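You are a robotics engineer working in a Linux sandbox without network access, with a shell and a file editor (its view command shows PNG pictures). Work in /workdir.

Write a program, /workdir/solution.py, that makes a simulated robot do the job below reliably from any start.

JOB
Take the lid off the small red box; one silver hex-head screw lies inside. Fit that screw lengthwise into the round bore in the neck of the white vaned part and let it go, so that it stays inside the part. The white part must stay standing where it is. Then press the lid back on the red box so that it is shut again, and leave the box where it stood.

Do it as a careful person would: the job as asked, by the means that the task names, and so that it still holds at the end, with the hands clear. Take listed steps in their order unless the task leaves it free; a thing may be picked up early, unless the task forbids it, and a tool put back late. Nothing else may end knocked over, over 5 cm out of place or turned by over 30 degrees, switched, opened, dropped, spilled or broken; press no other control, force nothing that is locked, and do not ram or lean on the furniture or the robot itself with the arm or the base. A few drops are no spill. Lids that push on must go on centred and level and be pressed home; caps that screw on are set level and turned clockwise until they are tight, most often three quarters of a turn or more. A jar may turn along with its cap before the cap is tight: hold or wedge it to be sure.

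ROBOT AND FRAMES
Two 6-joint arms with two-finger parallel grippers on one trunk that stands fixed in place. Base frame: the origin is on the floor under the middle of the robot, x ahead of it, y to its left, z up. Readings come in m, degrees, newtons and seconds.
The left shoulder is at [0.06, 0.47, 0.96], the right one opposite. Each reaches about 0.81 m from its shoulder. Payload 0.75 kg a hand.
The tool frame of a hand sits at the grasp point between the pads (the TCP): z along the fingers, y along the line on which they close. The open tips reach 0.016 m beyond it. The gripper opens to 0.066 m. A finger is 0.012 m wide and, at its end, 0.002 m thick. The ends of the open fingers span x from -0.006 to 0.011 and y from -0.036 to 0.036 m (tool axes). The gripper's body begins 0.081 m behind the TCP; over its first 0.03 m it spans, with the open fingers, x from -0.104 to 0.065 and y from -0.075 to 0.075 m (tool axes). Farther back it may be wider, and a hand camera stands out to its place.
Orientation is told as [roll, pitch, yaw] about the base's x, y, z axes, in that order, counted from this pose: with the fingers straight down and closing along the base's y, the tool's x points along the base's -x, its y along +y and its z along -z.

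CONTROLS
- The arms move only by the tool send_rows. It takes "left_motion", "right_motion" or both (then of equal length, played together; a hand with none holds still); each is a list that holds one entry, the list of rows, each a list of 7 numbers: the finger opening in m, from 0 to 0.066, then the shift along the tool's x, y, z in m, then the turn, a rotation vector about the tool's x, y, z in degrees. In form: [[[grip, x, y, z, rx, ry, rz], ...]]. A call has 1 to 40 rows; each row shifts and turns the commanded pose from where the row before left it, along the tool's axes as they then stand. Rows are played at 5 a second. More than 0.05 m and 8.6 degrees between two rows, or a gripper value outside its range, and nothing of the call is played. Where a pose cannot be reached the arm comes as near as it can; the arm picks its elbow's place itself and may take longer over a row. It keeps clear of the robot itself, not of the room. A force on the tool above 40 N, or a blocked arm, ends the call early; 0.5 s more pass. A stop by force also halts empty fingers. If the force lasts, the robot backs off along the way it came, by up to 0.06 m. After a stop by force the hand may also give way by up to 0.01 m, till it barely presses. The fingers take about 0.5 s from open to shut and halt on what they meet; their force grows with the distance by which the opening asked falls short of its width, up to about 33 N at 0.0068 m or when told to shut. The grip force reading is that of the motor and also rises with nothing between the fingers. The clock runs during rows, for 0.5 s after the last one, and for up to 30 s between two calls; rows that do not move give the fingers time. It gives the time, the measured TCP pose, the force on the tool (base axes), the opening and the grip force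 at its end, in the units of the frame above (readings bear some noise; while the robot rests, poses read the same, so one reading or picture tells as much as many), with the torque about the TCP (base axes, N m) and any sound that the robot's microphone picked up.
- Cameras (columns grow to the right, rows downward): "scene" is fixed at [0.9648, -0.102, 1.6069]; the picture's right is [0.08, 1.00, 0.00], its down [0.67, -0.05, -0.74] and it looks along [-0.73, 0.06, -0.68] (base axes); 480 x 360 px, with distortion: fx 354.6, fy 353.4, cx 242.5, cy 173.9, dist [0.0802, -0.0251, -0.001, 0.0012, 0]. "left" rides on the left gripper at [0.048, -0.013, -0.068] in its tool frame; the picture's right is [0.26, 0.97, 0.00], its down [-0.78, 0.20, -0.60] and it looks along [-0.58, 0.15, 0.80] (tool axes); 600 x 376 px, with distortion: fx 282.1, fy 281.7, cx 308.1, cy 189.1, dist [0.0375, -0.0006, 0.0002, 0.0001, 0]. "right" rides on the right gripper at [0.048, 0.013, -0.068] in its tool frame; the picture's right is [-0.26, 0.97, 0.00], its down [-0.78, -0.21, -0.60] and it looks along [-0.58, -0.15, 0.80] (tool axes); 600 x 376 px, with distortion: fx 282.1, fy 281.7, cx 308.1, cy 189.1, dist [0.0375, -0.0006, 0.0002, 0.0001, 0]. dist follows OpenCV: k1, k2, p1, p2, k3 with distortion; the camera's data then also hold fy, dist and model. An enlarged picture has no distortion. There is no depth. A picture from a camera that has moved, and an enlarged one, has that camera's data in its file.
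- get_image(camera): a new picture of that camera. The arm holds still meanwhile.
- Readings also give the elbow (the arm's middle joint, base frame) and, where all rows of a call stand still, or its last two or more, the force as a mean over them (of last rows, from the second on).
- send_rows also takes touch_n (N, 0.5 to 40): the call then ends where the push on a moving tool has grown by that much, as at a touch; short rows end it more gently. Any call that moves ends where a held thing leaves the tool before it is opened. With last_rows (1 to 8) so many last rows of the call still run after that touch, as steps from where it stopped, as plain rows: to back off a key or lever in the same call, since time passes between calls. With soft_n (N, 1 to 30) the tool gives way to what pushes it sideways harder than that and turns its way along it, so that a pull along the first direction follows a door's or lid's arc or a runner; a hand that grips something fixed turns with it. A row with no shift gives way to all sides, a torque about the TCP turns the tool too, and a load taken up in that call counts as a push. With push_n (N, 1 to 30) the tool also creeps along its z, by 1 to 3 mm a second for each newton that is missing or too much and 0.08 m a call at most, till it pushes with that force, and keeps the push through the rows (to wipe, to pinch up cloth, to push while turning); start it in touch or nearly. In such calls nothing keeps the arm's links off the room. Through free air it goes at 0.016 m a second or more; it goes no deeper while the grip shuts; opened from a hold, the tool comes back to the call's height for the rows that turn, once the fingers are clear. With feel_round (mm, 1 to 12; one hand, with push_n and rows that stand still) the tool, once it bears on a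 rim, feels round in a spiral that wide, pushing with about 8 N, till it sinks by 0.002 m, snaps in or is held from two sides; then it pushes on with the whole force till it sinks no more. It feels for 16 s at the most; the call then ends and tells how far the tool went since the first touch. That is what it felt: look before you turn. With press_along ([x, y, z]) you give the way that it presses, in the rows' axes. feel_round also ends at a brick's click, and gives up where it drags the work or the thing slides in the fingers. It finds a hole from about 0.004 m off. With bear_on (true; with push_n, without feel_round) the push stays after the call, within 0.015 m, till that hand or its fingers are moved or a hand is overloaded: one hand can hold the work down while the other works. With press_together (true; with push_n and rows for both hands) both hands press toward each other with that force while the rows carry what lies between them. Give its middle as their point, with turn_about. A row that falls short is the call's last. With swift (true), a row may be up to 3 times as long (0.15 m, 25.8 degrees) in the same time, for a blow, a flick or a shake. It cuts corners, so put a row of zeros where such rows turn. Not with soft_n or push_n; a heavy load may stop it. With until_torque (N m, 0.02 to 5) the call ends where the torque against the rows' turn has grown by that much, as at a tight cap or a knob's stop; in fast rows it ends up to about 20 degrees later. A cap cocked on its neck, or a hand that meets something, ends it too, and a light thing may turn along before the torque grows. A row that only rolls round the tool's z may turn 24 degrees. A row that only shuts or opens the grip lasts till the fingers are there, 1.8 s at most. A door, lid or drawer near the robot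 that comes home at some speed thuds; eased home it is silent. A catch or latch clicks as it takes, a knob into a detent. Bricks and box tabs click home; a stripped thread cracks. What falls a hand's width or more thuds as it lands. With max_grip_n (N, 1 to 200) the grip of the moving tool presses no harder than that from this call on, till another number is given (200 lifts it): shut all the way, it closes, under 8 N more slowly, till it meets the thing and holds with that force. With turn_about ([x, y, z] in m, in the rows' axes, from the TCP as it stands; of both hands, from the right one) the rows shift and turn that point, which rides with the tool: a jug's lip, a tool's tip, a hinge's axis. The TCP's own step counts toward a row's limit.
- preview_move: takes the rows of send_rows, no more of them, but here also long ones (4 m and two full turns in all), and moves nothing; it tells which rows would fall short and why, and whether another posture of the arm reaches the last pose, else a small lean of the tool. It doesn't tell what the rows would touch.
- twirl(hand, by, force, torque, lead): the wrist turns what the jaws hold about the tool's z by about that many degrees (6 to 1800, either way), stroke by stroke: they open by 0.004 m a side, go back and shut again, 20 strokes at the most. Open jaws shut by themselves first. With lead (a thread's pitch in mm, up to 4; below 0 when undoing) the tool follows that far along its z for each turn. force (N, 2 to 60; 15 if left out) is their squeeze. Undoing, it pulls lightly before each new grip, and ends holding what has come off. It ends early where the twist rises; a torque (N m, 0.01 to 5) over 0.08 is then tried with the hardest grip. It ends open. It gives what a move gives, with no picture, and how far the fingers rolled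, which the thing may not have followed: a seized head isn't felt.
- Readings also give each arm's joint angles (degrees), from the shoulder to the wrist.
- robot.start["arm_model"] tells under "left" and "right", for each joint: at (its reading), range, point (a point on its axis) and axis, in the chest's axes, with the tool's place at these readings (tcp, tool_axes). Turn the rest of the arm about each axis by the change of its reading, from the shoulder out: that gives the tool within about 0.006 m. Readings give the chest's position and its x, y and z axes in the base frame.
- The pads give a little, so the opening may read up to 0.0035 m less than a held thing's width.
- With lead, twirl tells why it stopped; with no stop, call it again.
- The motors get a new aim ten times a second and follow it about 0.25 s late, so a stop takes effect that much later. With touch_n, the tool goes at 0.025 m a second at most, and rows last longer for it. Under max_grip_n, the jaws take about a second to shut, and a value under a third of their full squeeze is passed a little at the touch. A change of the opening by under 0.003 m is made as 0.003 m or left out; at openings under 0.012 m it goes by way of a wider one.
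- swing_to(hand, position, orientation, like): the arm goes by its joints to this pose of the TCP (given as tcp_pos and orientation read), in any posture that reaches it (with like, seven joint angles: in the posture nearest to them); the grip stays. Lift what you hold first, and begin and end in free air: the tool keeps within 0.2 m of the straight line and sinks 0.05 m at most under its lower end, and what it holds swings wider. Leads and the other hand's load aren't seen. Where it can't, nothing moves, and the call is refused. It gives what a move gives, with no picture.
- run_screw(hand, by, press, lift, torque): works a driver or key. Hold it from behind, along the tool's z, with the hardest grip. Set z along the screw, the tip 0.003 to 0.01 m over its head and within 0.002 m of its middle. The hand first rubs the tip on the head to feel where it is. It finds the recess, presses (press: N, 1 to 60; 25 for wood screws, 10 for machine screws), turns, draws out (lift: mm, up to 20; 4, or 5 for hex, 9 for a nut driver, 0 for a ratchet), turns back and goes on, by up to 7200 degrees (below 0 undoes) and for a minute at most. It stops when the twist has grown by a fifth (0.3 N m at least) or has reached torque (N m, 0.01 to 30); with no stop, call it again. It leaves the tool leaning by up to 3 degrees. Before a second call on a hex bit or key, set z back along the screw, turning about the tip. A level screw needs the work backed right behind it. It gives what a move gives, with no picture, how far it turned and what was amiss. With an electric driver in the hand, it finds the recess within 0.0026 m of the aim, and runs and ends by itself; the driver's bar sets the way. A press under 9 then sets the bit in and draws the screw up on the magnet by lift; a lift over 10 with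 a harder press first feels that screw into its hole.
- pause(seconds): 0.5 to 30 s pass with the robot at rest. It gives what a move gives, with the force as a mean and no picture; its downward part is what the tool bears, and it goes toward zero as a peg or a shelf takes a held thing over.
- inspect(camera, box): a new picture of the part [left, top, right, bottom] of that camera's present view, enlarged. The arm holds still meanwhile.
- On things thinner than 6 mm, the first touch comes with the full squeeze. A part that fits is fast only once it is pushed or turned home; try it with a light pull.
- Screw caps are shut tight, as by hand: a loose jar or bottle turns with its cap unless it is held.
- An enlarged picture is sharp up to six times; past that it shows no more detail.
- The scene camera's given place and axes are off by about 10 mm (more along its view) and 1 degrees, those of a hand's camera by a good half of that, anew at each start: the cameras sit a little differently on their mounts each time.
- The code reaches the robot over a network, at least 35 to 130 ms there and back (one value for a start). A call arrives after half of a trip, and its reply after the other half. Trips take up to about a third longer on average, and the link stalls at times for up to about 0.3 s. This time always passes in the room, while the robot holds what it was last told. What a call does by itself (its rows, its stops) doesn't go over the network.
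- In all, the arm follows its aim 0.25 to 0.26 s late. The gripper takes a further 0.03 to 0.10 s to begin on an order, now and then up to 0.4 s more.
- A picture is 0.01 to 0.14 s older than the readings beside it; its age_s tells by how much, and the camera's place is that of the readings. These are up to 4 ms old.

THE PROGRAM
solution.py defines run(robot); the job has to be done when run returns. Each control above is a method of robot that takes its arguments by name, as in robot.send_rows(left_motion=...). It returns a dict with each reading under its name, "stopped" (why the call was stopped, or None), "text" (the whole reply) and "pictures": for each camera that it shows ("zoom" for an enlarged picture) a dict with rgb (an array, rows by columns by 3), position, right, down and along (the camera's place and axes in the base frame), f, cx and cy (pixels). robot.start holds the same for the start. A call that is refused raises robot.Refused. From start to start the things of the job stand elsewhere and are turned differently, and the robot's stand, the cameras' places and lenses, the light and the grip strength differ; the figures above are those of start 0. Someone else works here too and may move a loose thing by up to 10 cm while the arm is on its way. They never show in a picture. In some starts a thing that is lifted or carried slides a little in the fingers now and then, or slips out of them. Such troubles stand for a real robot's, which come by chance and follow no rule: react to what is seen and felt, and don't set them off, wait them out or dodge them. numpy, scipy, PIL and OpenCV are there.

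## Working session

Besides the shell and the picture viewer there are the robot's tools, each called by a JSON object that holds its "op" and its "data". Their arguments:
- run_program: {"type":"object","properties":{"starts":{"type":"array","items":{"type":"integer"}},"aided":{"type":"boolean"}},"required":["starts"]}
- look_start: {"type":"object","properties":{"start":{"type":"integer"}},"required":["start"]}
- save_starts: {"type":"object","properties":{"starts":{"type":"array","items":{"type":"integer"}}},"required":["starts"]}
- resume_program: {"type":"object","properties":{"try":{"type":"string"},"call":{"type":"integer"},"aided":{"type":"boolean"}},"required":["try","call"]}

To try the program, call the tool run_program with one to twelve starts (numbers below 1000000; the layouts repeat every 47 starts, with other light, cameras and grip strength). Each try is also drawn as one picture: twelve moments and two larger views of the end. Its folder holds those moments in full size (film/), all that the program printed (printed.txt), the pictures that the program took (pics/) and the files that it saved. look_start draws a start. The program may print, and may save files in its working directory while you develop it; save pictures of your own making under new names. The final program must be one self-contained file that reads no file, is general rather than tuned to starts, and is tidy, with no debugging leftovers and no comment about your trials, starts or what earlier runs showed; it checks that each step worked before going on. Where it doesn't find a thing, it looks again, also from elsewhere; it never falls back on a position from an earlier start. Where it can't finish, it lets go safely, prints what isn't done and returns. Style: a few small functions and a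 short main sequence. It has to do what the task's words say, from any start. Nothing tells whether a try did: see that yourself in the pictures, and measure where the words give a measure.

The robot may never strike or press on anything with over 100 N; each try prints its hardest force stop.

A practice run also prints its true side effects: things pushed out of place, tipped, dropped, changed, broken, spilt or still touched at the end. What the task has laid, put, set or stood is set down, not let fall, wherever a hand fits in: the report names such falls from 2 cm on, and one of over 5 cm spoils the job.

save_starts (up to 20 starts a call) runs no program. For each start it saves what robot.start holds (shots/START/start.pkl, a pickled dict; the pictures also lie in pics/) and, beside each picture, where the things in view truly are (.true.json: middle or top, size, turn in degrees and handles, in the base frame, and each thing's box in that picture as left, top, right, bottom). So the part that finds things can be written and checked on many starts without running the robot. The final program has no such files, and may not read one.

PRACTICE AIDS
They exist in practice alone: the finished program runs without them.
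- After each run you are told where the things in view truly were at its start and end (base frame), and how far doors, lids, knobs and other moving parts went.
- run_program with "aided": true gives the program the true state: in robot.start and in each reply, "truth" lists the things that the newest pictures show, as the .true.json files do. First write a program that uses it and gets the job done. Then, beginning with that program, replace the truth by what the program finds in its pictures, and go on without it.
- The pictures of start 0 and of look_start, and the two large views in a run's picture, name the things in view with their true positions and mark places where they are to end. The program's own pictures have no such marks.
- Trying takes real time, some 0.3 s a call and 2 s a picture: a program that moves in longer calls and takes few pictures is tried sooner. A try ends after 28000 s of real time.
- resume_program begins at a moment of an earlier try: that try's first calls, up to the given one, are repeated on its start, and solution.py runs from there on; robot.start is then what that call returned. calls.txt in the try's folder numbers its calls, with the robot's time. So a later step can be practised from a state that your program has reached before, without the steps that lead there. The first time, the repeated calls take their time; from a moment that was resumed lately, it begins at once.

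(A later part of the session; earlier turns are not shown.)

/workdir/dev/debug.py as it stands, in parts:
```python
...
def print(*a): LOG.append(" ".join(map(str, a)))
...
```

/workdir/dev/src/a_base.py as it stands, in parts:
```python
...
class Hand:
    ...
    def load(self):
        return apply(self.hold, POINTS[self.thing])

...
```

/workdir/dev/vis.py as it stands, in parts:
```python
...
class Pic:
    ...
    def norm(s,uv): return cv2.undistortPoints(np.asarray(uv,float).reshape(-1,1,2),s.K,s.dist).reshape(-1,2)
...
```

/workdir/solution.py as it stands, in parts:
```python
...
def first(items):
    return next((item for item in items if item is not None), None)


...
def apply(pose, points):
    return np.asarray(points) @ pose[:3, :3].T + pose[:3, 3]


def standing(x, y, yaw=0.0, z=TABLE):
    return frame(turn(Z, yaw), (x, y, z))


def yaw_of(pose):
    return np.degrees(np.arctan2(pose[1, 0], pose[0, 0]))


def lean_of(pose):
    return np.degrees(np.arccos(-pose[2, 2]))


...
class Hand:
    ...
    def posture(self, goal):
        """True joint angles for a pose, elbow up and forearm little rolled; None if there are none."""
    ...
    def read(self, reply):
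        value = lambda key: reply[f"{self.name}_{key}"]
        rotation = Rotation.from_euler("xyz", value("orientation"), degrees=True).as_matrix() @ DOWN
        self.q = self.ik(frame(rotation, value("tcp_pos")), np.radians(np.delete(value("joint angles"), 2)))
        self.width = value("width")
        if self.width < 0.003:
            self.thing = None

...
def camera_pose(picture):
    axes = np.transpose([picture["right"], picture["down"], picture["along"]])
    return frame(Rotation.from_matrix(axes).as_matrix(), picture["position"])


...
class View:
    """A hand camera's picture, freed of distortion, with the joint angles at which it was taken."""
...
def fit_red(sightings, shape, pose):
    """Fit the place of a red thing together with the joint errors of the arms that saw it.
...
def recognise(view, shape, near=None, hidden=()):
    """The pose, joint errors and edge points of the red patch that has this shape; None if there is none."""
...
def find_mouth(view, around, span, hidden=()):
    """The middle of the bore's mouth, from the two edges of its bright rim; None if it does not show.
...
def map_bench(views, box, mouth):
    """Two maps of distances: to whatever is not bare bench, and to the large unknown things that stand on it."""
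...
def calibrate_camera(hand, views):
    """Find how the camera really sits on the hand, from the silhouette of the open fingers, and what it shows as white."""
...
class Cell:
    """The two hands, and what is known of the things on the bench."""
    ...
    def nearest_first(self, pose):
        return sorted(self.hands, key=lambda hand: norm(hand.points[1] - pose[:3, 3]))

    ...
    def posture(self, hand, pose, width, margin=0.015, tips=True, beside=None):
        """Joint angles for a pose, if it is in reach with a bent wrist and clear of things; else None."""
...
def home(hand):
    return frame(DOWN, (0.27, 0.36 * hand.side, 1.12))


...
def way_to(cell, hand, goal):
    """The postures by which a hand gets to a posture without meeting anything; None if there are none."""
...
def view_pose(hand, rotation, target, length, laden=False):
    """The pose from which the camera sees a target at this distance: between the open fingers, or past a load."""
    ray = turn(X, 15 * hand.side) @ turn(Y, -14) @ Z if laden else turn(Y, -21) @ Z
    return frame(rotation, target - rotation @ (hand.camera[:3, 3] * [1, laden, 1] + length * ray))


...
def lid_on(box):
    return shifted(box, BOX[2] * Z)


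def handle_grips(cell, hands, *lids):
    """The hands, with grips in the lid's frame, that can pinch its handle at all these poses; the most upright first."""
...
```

View /workdir/runs/142_start313/film.png

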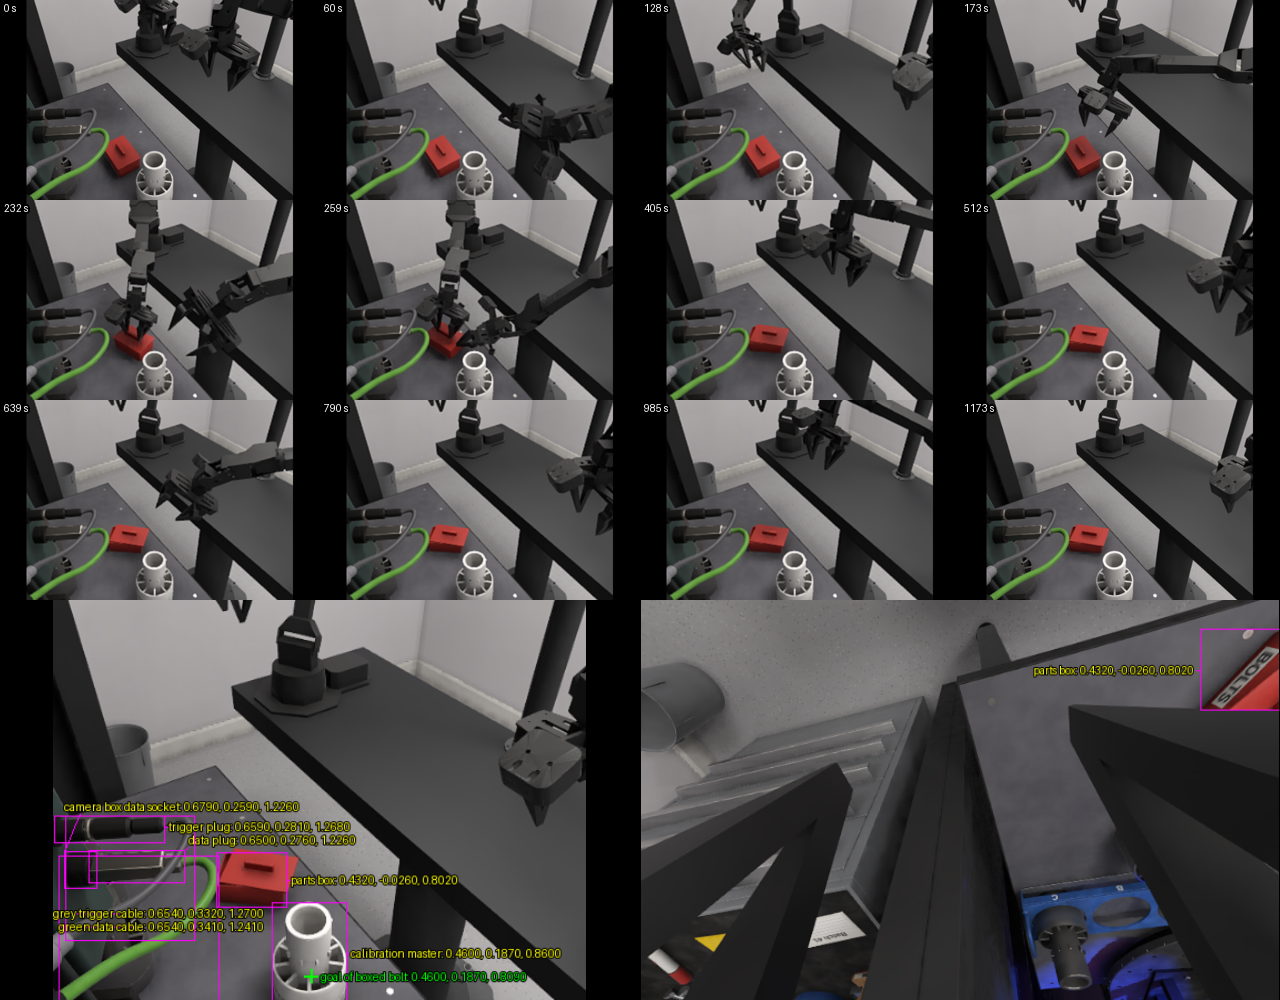

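View /workdir/runs/142_start320/film.png

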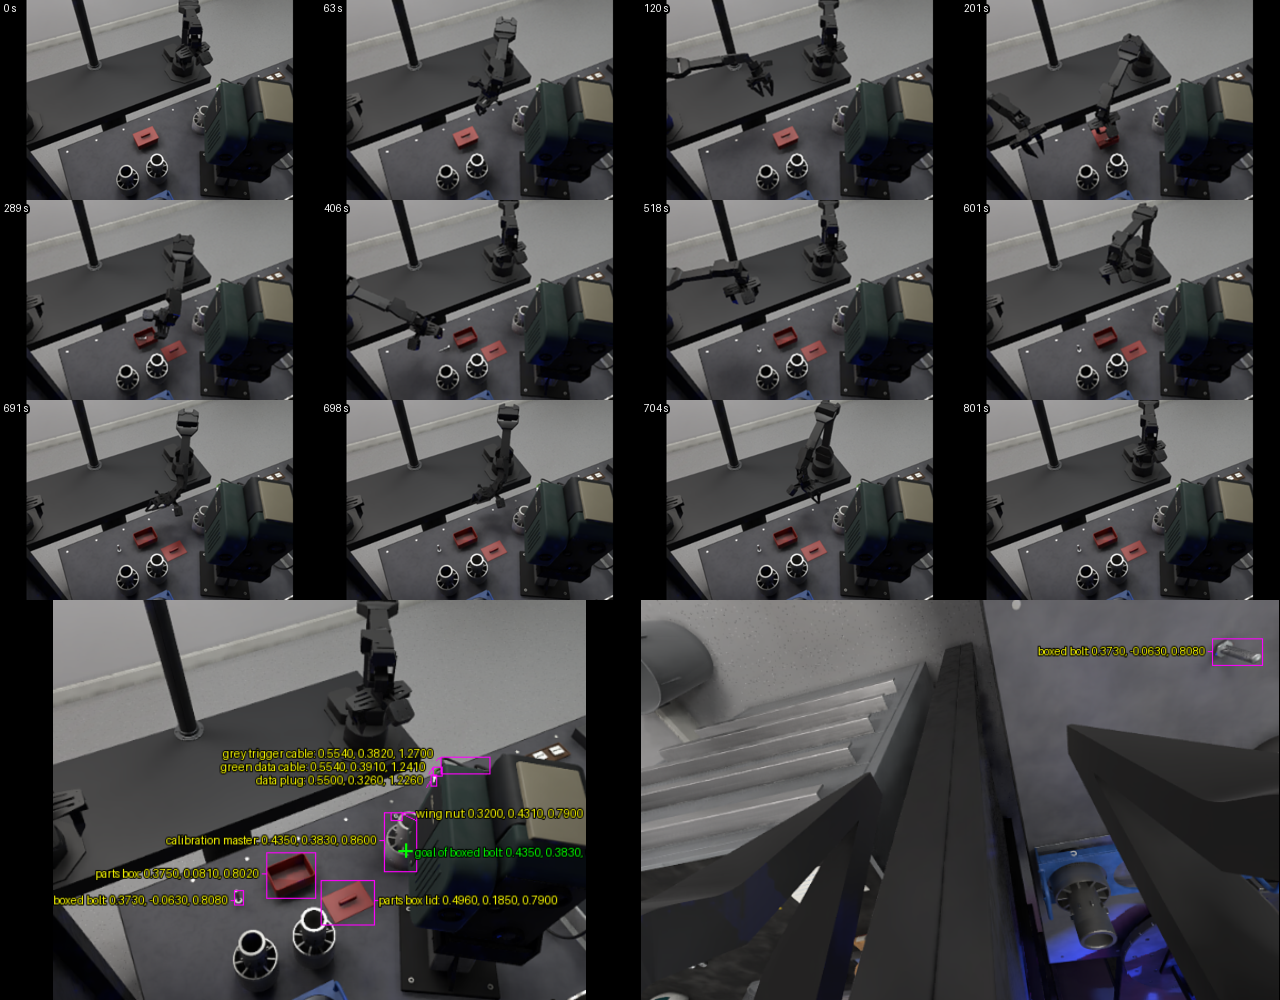

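```bash
cd /workdir && cat dev/verify.py | head -50; ls runs/142_start313/pics | grep png | head -120 | tr '\n' ' '; cat dev/pics.py; sed -n 200,260p runs/142_start313/calls.txt | tr '\n' ';'; ls shots | tr '\n' ' '
```

```text
"""usage: verify.py RUN  start:mouthx,mouthy ...   sheet of: screw in box | over bore | after release | last look at the box"""
import glob,json,sys,re,numpy as np,cv2
run=sys.argv[1]; rows=[]
for arg in sys.argv[2:]:
    s,m=arg.split(':'); mouth=np.array([*map(float,m.split(',')),0.94]); pics=[]
    for f in sorted(glob.glob(f'/workdir/runs/{run}_start{s}/pics/*.json'),key=lambda f:int(f.split('/')[-1].split('_')[0])):
        if 'scene' in f or 'true' in f: continue
        j=json.load(open(f)); pics.append((f[:-5]+'.png',j))
    def proj(j,p):
        d=p-np.array(j['position']); z=d@j['along']; return np.array([j['cx']+j['f']*(d@j['right'])/z,j['cy']+j['f']*(d@j['down'])/z]),np.linalg.norm(d)
    near=[(f,j) for f,j in pics if abs(proj(j,mouth)[1]-0.18)<0.022 and abs(proj(j,mouth)[0]-[300,188]).max()<190]
    pairs=[[a,b] for a,b in zip(near,near[1:]) if np.linalg.norm(np.subtract(a[1]['position'],b[1]['position']))<0.02 and int(b[0].split('/')[-1][:3])-int(a[0].split('/')[-1][:3])<30]
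    near=pairs[-1] if pairs else near
    tiles=[]
    for f,j in near[-2:]+pics[-1:]:
        im=cv2.imread(f); im=(255*(im/255)**0.7).astype(np.uint8); im=cv2.resize(im,(420,263),interpolation=cv2.INTER_AREA)
        cv2.putText(im,s+' '+f.split('/')[-1][:-4],(4,14),0,0.5,(0,255,255),1); tiles.append(im)
    rows.append(np.hstack([np.zeros((263,420,3),np.uint8)]*(3-len(tiles))+tiles))
cv2.imwrite('/workdir/dev/v.png',np.vstack(rows))
000_left.png 000_right.png 000_scene.png 005_left.png 007_left.png 010_left.png 014_right.png 016_right.png 019_right.png 023_left.png 027_left.png 032_left.png 036_left.png 039_left.png 044_right.png 047_right.png 051_right.png 056_right.png 060_right.png 064_scene.png 067_left.png 069_scene.png 071_scene.png 073_scene.png 075_scene.png 077_scene.png 079_scene.png 081_scene.png 083_left.png 103_right.png 105_scene.png 107_scene.png 109_right.png 119_left.png 121_scene.png 123_scene.png 125_scene.png 127_scene.png 129_scene.png 131_scene.png 133_scene.png 135_left.png 209_left.png 212_left.png 216_left.png 220_left.png 223_left.png 225_left.png 228_right.png 230_right.png 232_right.png 236_left.png 238_left.png 241_right.png 243_right.png 247_left.png 249_left.png 251_left.png 254_right.png 256_right.png 258_right.png 262_left.png 268_left.png 271_left.png 274_left.png 279_left.png 281_left.png 283_left.png 286_right.png 288_right.png 290_right.png 294_left.png 296_left.png 299_right.png 301_right.png 304_left.png 307_left.png 309_left.png 312_right.png 314_right.png 316_right.png 320_left.png 325_left.png 328_left.png 332_left.png 336_left.png 338_left.png 340_left.png 343_right.png 346_right.png 348_right.png 351_left.png 353_left.png 356_right.png 358_right.png 361_left.png 363_left.png 366_left.png 369_right.png 371_right.png 373_right.png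 376_left.png 382_left.png 385_left.png 388_left.png 393_left.png 395_left.png 397_left.png 400_right.png 402_right.png 404_right.png 407_left.png 409_left.png 413_right.png 415_right.png 418_left.png 420_left.png 422_left.png 425_right.png 427_right.png import sys,glob,cv2,numpy as np
run,lo,hi=sys.argv[1],int(sys.argv[2]),int(sys.argv[3]); cols=int(sys.argv[4]); crop=[int(a) for a in sys.argv[5].split(',')] if len(sys.argv)>5 else None
ims=[]
for f in sorted(glob.glob(f'/workdir/runs/{run}/pics/*.png')):
    b=f.split('/')[-1]; n=int(b.split('_')[0])
    if lo<=n<=hi:
        im=cv2.imread(f)
        if 'scene' in b and crop: im=im[crop[1]:crop[3],crop[0]:crop[2]]
        w=1200//cols; im=cv2.resize(im,(w,int(w*im.shape[0]/im.shape[1])),interpolation=cv2.INTER_AREA if im.shape[1]>w else cv2.INTER_CUBIC)
        cv2.putText(im,b[:-4],(3,14),0,.5,(0,255,255),1); ims.append(im)
h=max(i.shape[0] for i in ims); w=ims[0].shape[1]; S=np.zeros((-(-len(ims)//cols)*h,cols*w,3),np.uint8)
for k,i in enumerate(ims): S[k//cols*h:k//cols*h+i.shape[0],k%cols*w:k%cols*w+w]=i
cv2.imwrite('/workdir/dev/v.png',S)
200 396.4 s get_image;201 399.3 s send_rows;202 399.4 s get_image;203 400.8 s send_rows;204 405.4 s send_rows;205 405.7 s get_image;206 408.8 s send_rows;207 408.9 s get_image;208 411.3 s send_rows;209 415.9 s send_rows;210 416.0 s get_image;211 418.8 s send_rows;212 418.9 s get_image;213 421.4 s send_rows;214 428.1 s send_rows;215 428.2 s get_image;216 431.4 s send_rows;217 431.6 s get_image;218 434.4 s send_rows;219 434.5 s get_image;220 437.3 s send_rows;221 444.2 s send_rows;222 444.3 s get_image;223 447.6 s send_rows;224 447.7 s get_image;225 450.5 s send_rows;226 450.6 s get_image;227 453.4 s send_rows;228 462.4 s send_rows;229 462.5 s get_image;230 463.4 s swing_to;231 471.7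 s send_rows;232 472.5 s swing_to;233 479.0 s send_rows;234 479.3 s get_image;235 488.4 s send_rows;236 491.0 s send_rows;237 491.1 s get_image;238 499.9 s send_rows;239 502.7 s send_rows;240 502.8 s get_image;241 511.7 s send_rows;242 513.1 s send_rows;243 518.7 s send_rows;244 518.8 s get_image;245 522.0 s send_rows;246 522.1 s get_image;247 525.0 s send_rows;248 525.1 s get_image;249 526.5 s send_rows;250 532.2 s send_rows;251 532.4 s get_image;252 535.6 s send_rows;253 535.7 s get_image;254 538.5 s send_rows;255 538.6 s get_image;256 540.1 s send_rows;257 544.5 s send_rows;258 544.6 s get_image;259 547.5 s send_rows;260 547.6 s get_image;0 1 10 11 12 13 14 15 16 17 18 19 2 20 21 22 23 24 25 26 27 28 29 3 30 31 32 33 34 35 36 37 38 39 4 40 41 42 43 44 45 46 47 48 49 5 50 51 52 53 54 55 56 57 58 59 6 7 8 9 
```

{"op": "save_starts", "data": {"starts": [313,320,323]}}

```text
shots/313: start.pkl, pics/000_scene.true.json, pics/000_right.true.json, pics/000_left.true.json
shots/320: start.pkl, pics/000_scene.true.json, pics/000_right.true.json, pics/000_left.true.json
shots/323: start.pkl, pics/000_scene.true.json, pics/000_right.true.json, pics/000_left.true.json
```

```bash
cd /workdir && python3 dev/verify.py 142 312:0.475,0.125 314:0.333,0.167 315:0.375,-0.003 316:0.506,0.141 317:0.513,0.076 318:0.467,0.152 319:0.467,0.046 321:0.325,0.11 322:0.404,0.184 323:0.437,0.233
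```

```text
(no output)
```

View /workdir/dev/v.png

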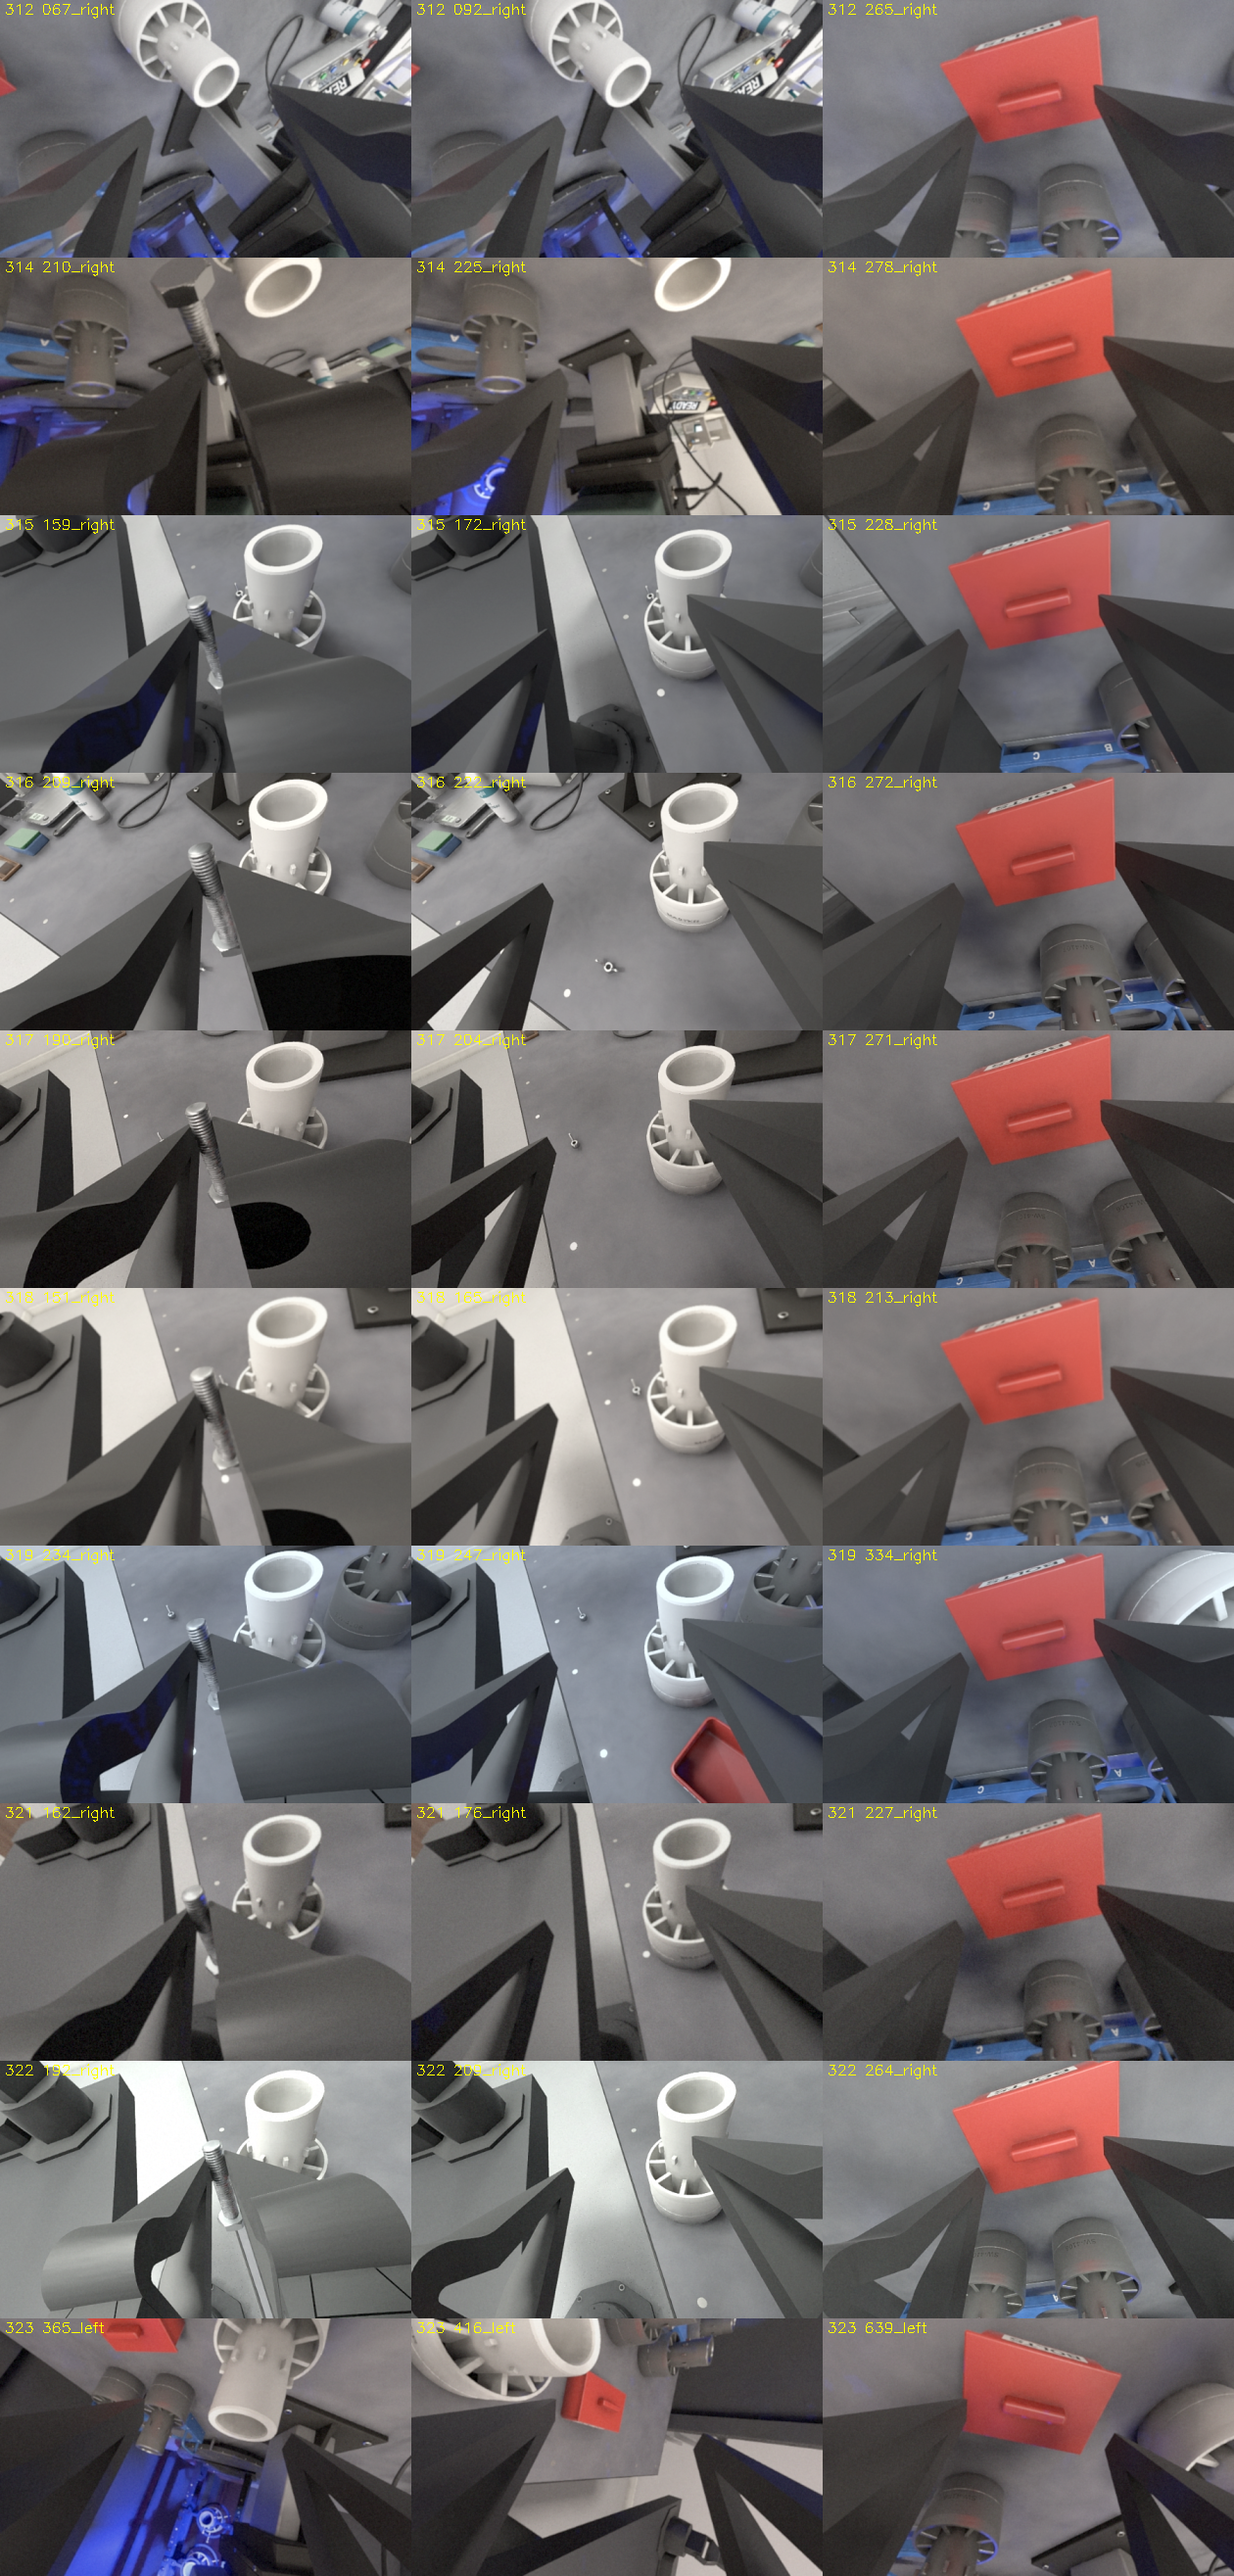

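```bash
cd /workdir && python3 dev/pics.py 142_start313 135 275 5 && cp dev/v.png dev/v1.png && python3 dev/pics.py 142_start323 1 75 5 && cp dev/v.png dev/v2.png; sed -n 260,282p runs/142_start313/calls.txt | tr '\n' ';'; cat runs/142_start313/pics/268_left.json; python3 -c "
import pickle;s=pickle.load(open('shots/313/start.pkl','rb'));print(s.keys())"; ls dev/*.py
```

```text
260 547.6 s get_image;261 550.0 s send_rows;262 554.3 s send_rows;263 554.4 s get_image;264 557.3 s send_rows;265 557.4 s get_image;266 559.8 s send_rows;267 566.5 s send_rows;268 566.6 s get_image;269 569.9 s send_rows;270 570.0 s get_image;271 572.9 s send_rows;272 573.0 s get_image;273 575.8 s send_rows;274 582.9 s send_rows;275 583.0 s get_image;276 586.2 s send_rows;277 586.4 s get_image;278 589.2 s send_rows;279 589.3 s get_image;280 592.1 s send_rows;281 601.1 s send_rows;282 601.2 s get_image;{"position": [0.346, 0.0795, 1.0575], "right": [0.6218, 0.7827, 0.0273], "down": [0.6252, -0.517, 0.5847], "along": [0.4718, -0.3466, -0.8107], "f": 282.1, "cx": 308.1, "cy": 189.1, "fy": 281.7, "dist": [0.0375, -0.0006, 0.0002, 0.0001, 0], "model": "radial", "age_s": 0.101}dict_keys(['stopped', 'text', 'time_s', 'left_tcp_pos', 'left_orientation', 'left_contact_force', 'left_wrist_torque', 'left_width', 'left_grip_force', 'left_joint angles', 'left_elbow', 'right_tcp_pos', 'right_orientation', 'right_contact_force', 'right_wrist_torque', 'right_width', 'right_grip_force', 'right_joint angles', 'right_elbow', 'chest position', 'chest axes', 'pictures', 'arm_model'])
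dev/a1.py
dev/a2.py
dev/a3.py
dev/a4.py
dev/a5.py
dev/a6.py
dev/at.py
dev/b1.py
dev/b2.py
dev/b3.py
dev/b4.py
dev/b5.py
dev/b6.py
dev/b7.py
dev/c1.py
dev/d1.py
dev/d2.py
dev/debug.py
dev/e1.py
dev/e10.py
dev/e11.py
dev/e12.py
dev/e13.py
dev/e14.py
dev/e15.py
dev/e2.py
dev/e3.py
dev/e4.py
dev/e5.py
dev/e6.py
dev/e7.py
dev/e8.py
dev/e9.py
dev/ed.py
dev/ev.py
dev/final_133.py
dev/final_140.py
dev/final_142.py
dev/geo.py
dev/gl_data.py
dev/gl_test.py
dev/gl_test2.py
dev/h.py
dev/kin.py
dev/lay.py
dev/lib0.py
dev/lib1.py
dev/lk.py
dev/mkres.py
dev/mont.py
dev/o1.py
dev/o2.py
dev/o3.py
dev/o4.py
dev/o5.py
dev/o6.py
dev/o7.py
dev/off.py
dev/p1.py
dev/p2.py
dev/p3.py
dev/pics.py
dev/pry.py
dev/reg.py
dev/rs.py
dev/scr.py
dev/sum.py
dev/t.py
dev/t1.py
dev/t2.py
dev/t_210.py
dev/t_collect.py
dev/t_exp.py
dev/t_path.py
dev/t_sh.py
dev/tipfit.py
dev/upr.py
dev/verify.py
dev/vis.py
dev/x0.py
dev/x1.py
dev/x2.py
dev/x3.py
dev/x_drop.py
dev/x_inj.py
dev/x_inj2.py
dev/x_res.py
dev/x_up.py
```

View /workdir/dev/v1.png

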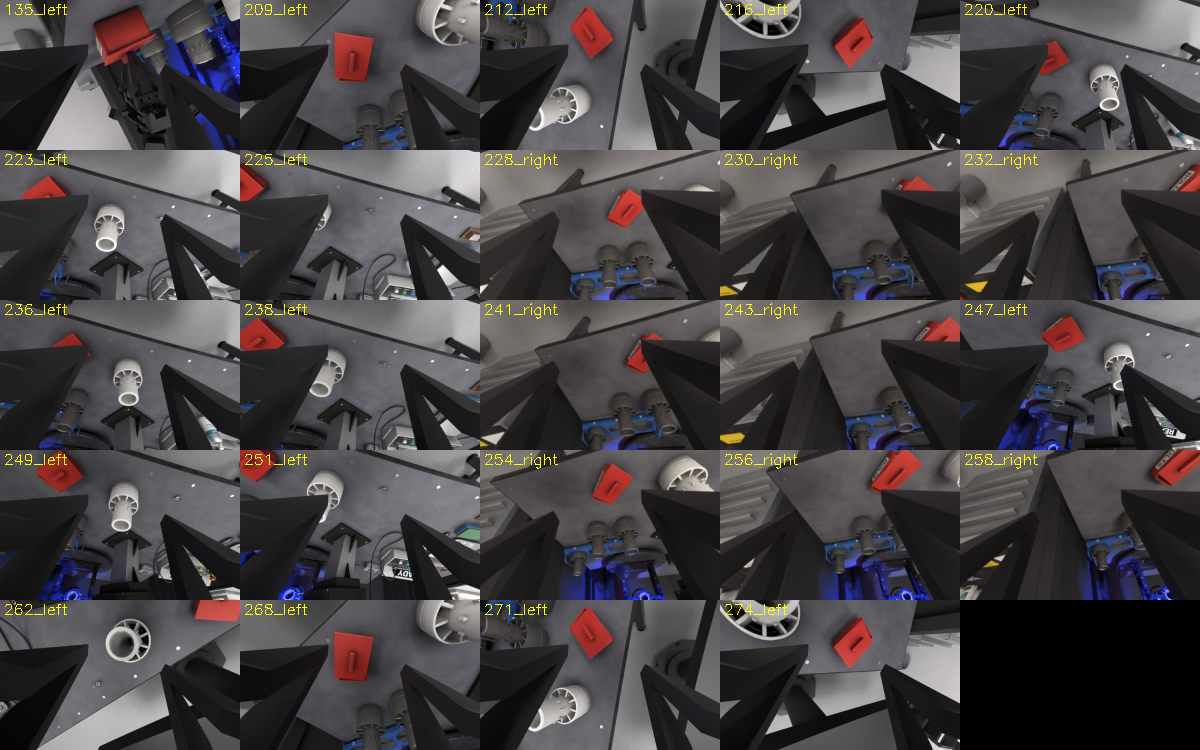

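View /workdir/dev/v2.png

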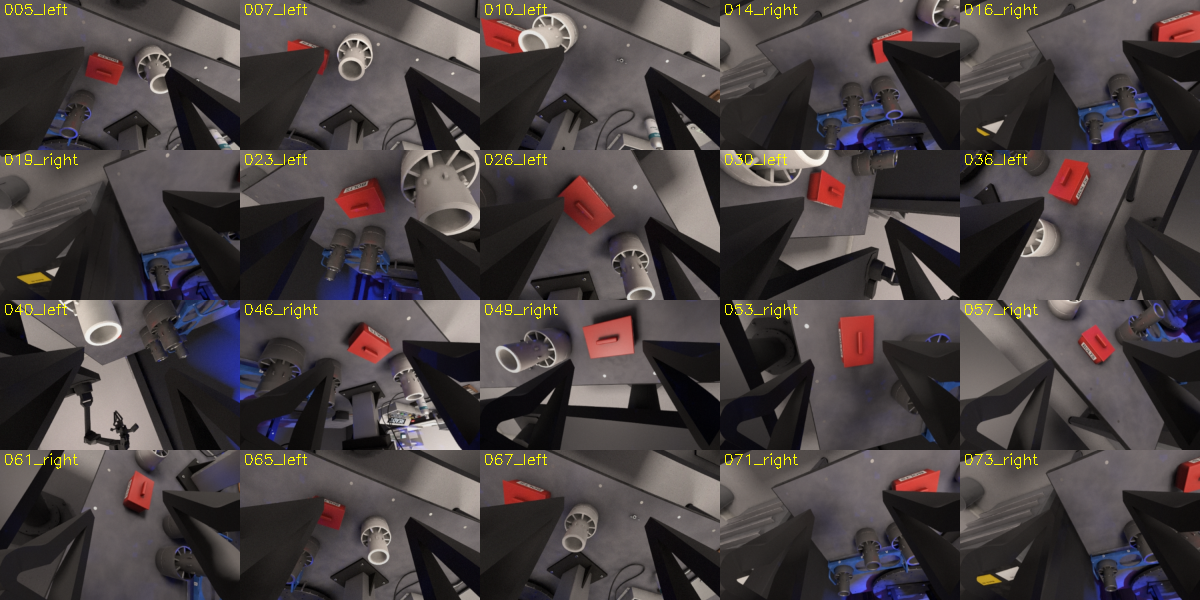

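```bash
cd /workdir && cat > dev/replay.py <<'E'
import sys,glob,json,pickle,types
import numpy as np,cv2
def load(path='/workdir/solution.py'):
    m=types.ModuleType('s'); exec(open(path).read(),m.__dict__); return m
def picture(f):
    j=json.load(open(f[:-4]+'.json')); j['rgb']=cv2.imread(f)[...,::-1].copy(); return j
def setup(S,run,s,lo,hi):
    start=pickle.load(open(f'/workdir/shots/{s}/start.pkl','rb'))
    robot=types.SimpleNamespace(start=start,Refused=KeyError)
    cell=S.Cell(robot); H={h.name:h for h in cell.hands}
    def view(f):
        h=H[f[:-4].split('_')[-1]]; p=picture(f); q=h.posture(S.camera_pose(p)@np.linalg.inv(h.mount))
        h.q=q if q is not None else h.posture(S.home(h)); v=S.View(p,h); v.name=f.split('/')[-1]; h.q=h.posture(S.home(h)); return v
    def views(lo,hi): return [view(f) for f in sorted(glob.glob(f'/workdir/runs/{run}_start{s}/pics/*.png')) if lo<=int(f.split('/')[-1].split('_')[0])<=hi and 'scene' not in f]
    return cell,views
def survey(S,cell,sw,cal,verbose=True):
    for h in cell.hands: S.calibrate_camera(h,[v for v in sw if v.hand is h])
    seen=min(filter(None,(S.recognise(v,S.SHUT_BOX) for v in sw)),key=lambda f:np.linalg.norm(f[1]))
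    box=seen[0]; sight=[]
    for v in cal:
        f=S.recognise(v,S.SHUT_BOX,box)
        if verbose: print(v.name,None if f is None else (f[0][:2,3].round(3),round(S.yaw_of(f[0])),np.degrees(f[1]).round(1)))
        if f: sight.append((v,f[2]))
    box,errors,miss=S.fit_red(sight,S.SHUT_BOX,box)
    if verbose: print('box',box[:2,3].round(3),S.yaw_of(box),'miss',miss,[np.degrees(errors[h]).round(1) for h in cell.hands])
    for h in cell.hands: h.error=h.usual_error=errors[h]
    ms=[S.find_mouth(v,box[:3,3],0.45) for v in sw[::-1]]
    if verbose: print('mouths',ms,[h.white for h in cell.hands])
    mouth=S.first(ms)
    if mouth is not None:
        cell.box,cell.mouth=box,np.r_[mouth[:2],S.PART_TOP]; cell.free,cell.tall=S.map_bench(sw+[v for v,_ in sight],box,mouth)
    return sight
E
cat > dev/r313.py <<'E'
from replay import *
S=load(); cell,views=setup(S,142,313,0,0)
survey(S,cell,views(1,19),views(20,60))
for v in views(209,216):
    for sh in (S.SHUT_BOX,):
        print(v.name,S.recognise(v,sh,S.standing(.432,-.026,51)) is not None)
cell.shut=False
for x,y in ((.432,-.026),(.435,-.01),(.44,0.0)):
  for yaw in (51,):
    cell.box=S.standing(x,y,yaw)
    print('box',x,y,[h.name for h in cell.nearest_first(cell.box)])
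    for h,g in S.handle_grips(cell,cell.nearest_first(cell.box),S.lid_on(cell.box)):
        R=(cell.box@g)[:3,:3]; out=[]
        for L in (0.17,0.2):
            p=S.view_pose(h,R,S.apply(cell.box,0.035*S.Z),L); q=h.posture(p)
            out.append((q is not None, cell.posture(h,p,S.OPEN) is not None, S.way_to(cell,h,q) is not None))
        print(h.name,round(S.lean_of(g)),out)
E
cat > dev/r323.py <<'E'
from replay import *
S=load(); cell,views=setup(S,142,323,0,0)
survey(S,cell,views(1,19),views(20,61))
E
cd dev; (time python3 r313.py) > r313.txt 2>&1 & (time python3 r323.py) > r323.txt 2>&1; wait; cat r313.txt r323.txt; sed -n '/^def red_patches/,/^def recognise/p' ../solution.py
```

```text
023_left.png (array([0.483, 0.022]), -1, array([-0.1,  0.1, -0.1,  1.1, -1.4,  0.2]))
027_left.png (array([0.487, 0.03 ]), 1, array([ 0.1,  0.7,  0.2, -0.2, -0.2,  2.8]))
032_left.png (array([0.474, 0.02 ]), -1, array([-0.2,  0.1, -0. ,  1. , -0.1,  0.1]))
036_left.png (array([0.473, 0.024]), -1, array([-0.1, -0. , -0.1,  2.2, -0.1,  0.1]))
039_left.png (array([0.483, 0.028]), 0, array([ 0. , -0.3, -0.4,  1.2,  0. ,  0.3]))
044_right.png (array([0.479, 0.035]), 2, array([-0.2,  0.1, -0.1,  1.9, -0.8,  0.2]))
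047_right.png (array([0.477, 0.036]), 1, array([-0.2,  0. ,  0.1,  2.6, -1.1,  0.4]))
051_right.png (array([0.484, 0.028]), 0, array([-0.1,  0.7,  0.3,  0.1, -0.1,  3.7]))
056_right.png (array([0.475, 0.034]), 2, array([-0.3,  0.2,  0.1,  2.1, -0.1,  0.1]))
060_right.png (array([0.476, 0.034]), 2, array([-0.2,  0.5, -0. ,  2.7, -0.8, -0. ]))
box [0.487 0.026] 0.3323880613937406 miss 0.5819928256724779 [array([-0.5, -0.1,  0. ,  1. , -1.3,  0.8]), array([-1.1, -0. ,  0.1,  1.8, -0.7,  1. ])]
mouths [None, None, None, None, array([0.46327149, 0.18823661, 0.93840917]), array([0.46436831, 0.18656126, 0.93838652])] [np.float32(172.16031), np.float32(154.26562)]
209_left.png False
212_left.png False
216_left.png False
box 0.432 -0.026 ['right', 'left']
right 0 [(True, True, True), (True, True, True)]
right 12 [(True, True, True), (True, True, True)]
right 24 [(True, True, True), (True, True, True)]
right 34 [(True, True, True), (True, True, True)]
box 0.435 -0.01 ['right', 'left']
right 12 [(True, True, True), (True, True, True)]
right 24 [(True, True, True), (True, True, True)]
right 34 [(True, True, True), (True, True, True)]
box 0.44 0.0 ['left', 'right']
right 12 [(True, True, True), (True, True, True)]
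right 24 [(True, True, True), (True, True, True)]
right 34 [(True, True, True), (True, True, True)]

real	0m6.272s
user	0m6.356s
sys	0m0.156s
023_left.png None
026_left.png None
030_left.png None
036_left.png None
040_left.png None
046_right.png (array([0.423, 0.058]), 4, array([ 0. ,  0.2,  0.1, -0.2, -0.6, -0.1]))
049_right.png (array([0.438, 0.043]), 5, array([ 0.3,  0.2, -0. , -2.1, -0.4, -0.2]))
053_right.png (array([0.431, 0.059]), 4, array([ 0.1,  0.4, -0. ,  0.1, -0.9,  0.1]))
057_right.png (array([0.443, 0.046]), -1, array([ 0.3,  1.5,  0.2, -3.6, -0.1,  6.6]))
061_right.png (array([0.425, 0.055]), 1, array([ 0.1,  0.5,  0.7, -0.1,  0.3,  2.4]))
Traceback (most recent call last):
  File "/workdir/dev/r323.py", line 3, in <module>
    survey(S,cell,views(1,19),views(20,61))
    ~~~~~~^^^^^^^^^^^^^^^^^^^^^^^^^^^^^^^^^
  File "/workdir/dev/replay.py", line 25, in survey
    if verbose: print('box',box[:2,3].round(3),S.yaw_of(box),'miss',miss,[np.degrees(errors[h]).round(1) for h in cell.hands])
                                                                                     ~~~~~~^^^
KeyError: <s.Hand object at 0x7faa7eeafe00>

real	0m5.261s
user	0m4.423s
sys	0m0.200s
def red_patches(view, hidden=()):
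    """Each sizeable red patch: its convex hull, and those points of its outline that are true edges."""
    (red, mask), clear, patches = redness(view), view.clear(hidden), []
    legible = clear & (cv2.erode(cv2.blur(view.rgb[..., 0], (3, 3)), np.ones((9, 9))) > 10)    # black may be red in shadow
    for contour in cv2.findContours(mask * clear, cv2.RETR_EXTERNAL, cv2.CHAIN_APPROX_NONE)[0]:
        if cv2.contourArea(contour) < 400:
            continue
        hull, pixels = cv2.convexHull(contour), contour[:, 0].astype(float)
        normals = -normals_of(np.roll(pixels, -3, 0) - np.roll(pixels, 3, 0))
        probes = pixels[:, None] + normals[:, None] * np.arange(-3, 3.1, 0.25)[:, None]
        levels = sample(red, probes)
        inside = np.clip((levels - levels[:, -1:]) / (levels[:, :1] - levels[:, -1:] + 1e-6), 0, 1).mean(1)
        edge = pixels + normals * (6.25 * inside - 2.58)[:, None]
        dent = np.array([cv2.pointPolygonTest(hull, tuple(p), True) for p in pixels])
        good = (levels[:, 0] - levels[:, -1] > 14) & (sample(legible, probes[:, -1], 0) > 0) & (dent < 2)
        if good.sum() > 30:
            patches.append((hull[:, 0], edge[good][::1 + good.sum() // 150]))
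    return patches


def outline_misses(view, camera, pixels, shape):
    """Signed distances in pixels from the red silhouette of a shape, seen from a camera pose in its frame."""
    def misses(part):
        corners = view.project(part, camera)
        hull = corners[cv2.convexHull(corners.astype(np.float32), returnPoints=False)[:, 0]]
        normals = normals_of(np.roll(hull, -1, 0) - hull)
        return (pixels @ normals.T - (hull * normals).sum(1)).max(1)

    return np.min([misses(part) for part in shape], 0)


def robust_fit(misses, x, spread, scales):
    guess = x
    for scale in scales:
        x = least_squares(lambda y: np.r_[misses(y), scale * np.tanh((y - guess) / spread / 3) * 3], x,
                          loss="cauchy", f_scale=scale, x_scale=spread, max_nfev=20).x
    return x


def fit_red(sightings, shape, pose):
    """Fit the place of a red thing together with the joint errors of the arms that saw it.
    Gives its pose, those errors, and by how many pixels the worst of the outlines misses."""
    hands = list(dict.fromkeys(view.hand for view, _ in sightings))
    errors = lambda x: dict(zip(hands, x[3:].reshape(-1, 6)))
    place = lambda x: standing(*x[:3], pose[2, 3])

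    def misses(x):
        return [outline_misses(view, inv(place(x)) @ view.hand.fk(view.q + errors(x)[view.hand]) @ view.hand.camera,
                               pixels, shape) for view, pixels in sightings]

    x = robust_fit(lambda x: np.concatenate(misses(x)), np.r_[pose[:2, 3], yaw_of(pose), np.ravel([h.usual_error for h in hands])],
                   np.r_[0.03, 0.03, 15, [0.02] * 6 * len(hands)], (20, 5, 2, 0.7))
    return place(x), errors(x), max(np.percentile(np.abs(m), 70) for m in misses(x))


def recognise(view, shape, near=None, hidden=()):
```

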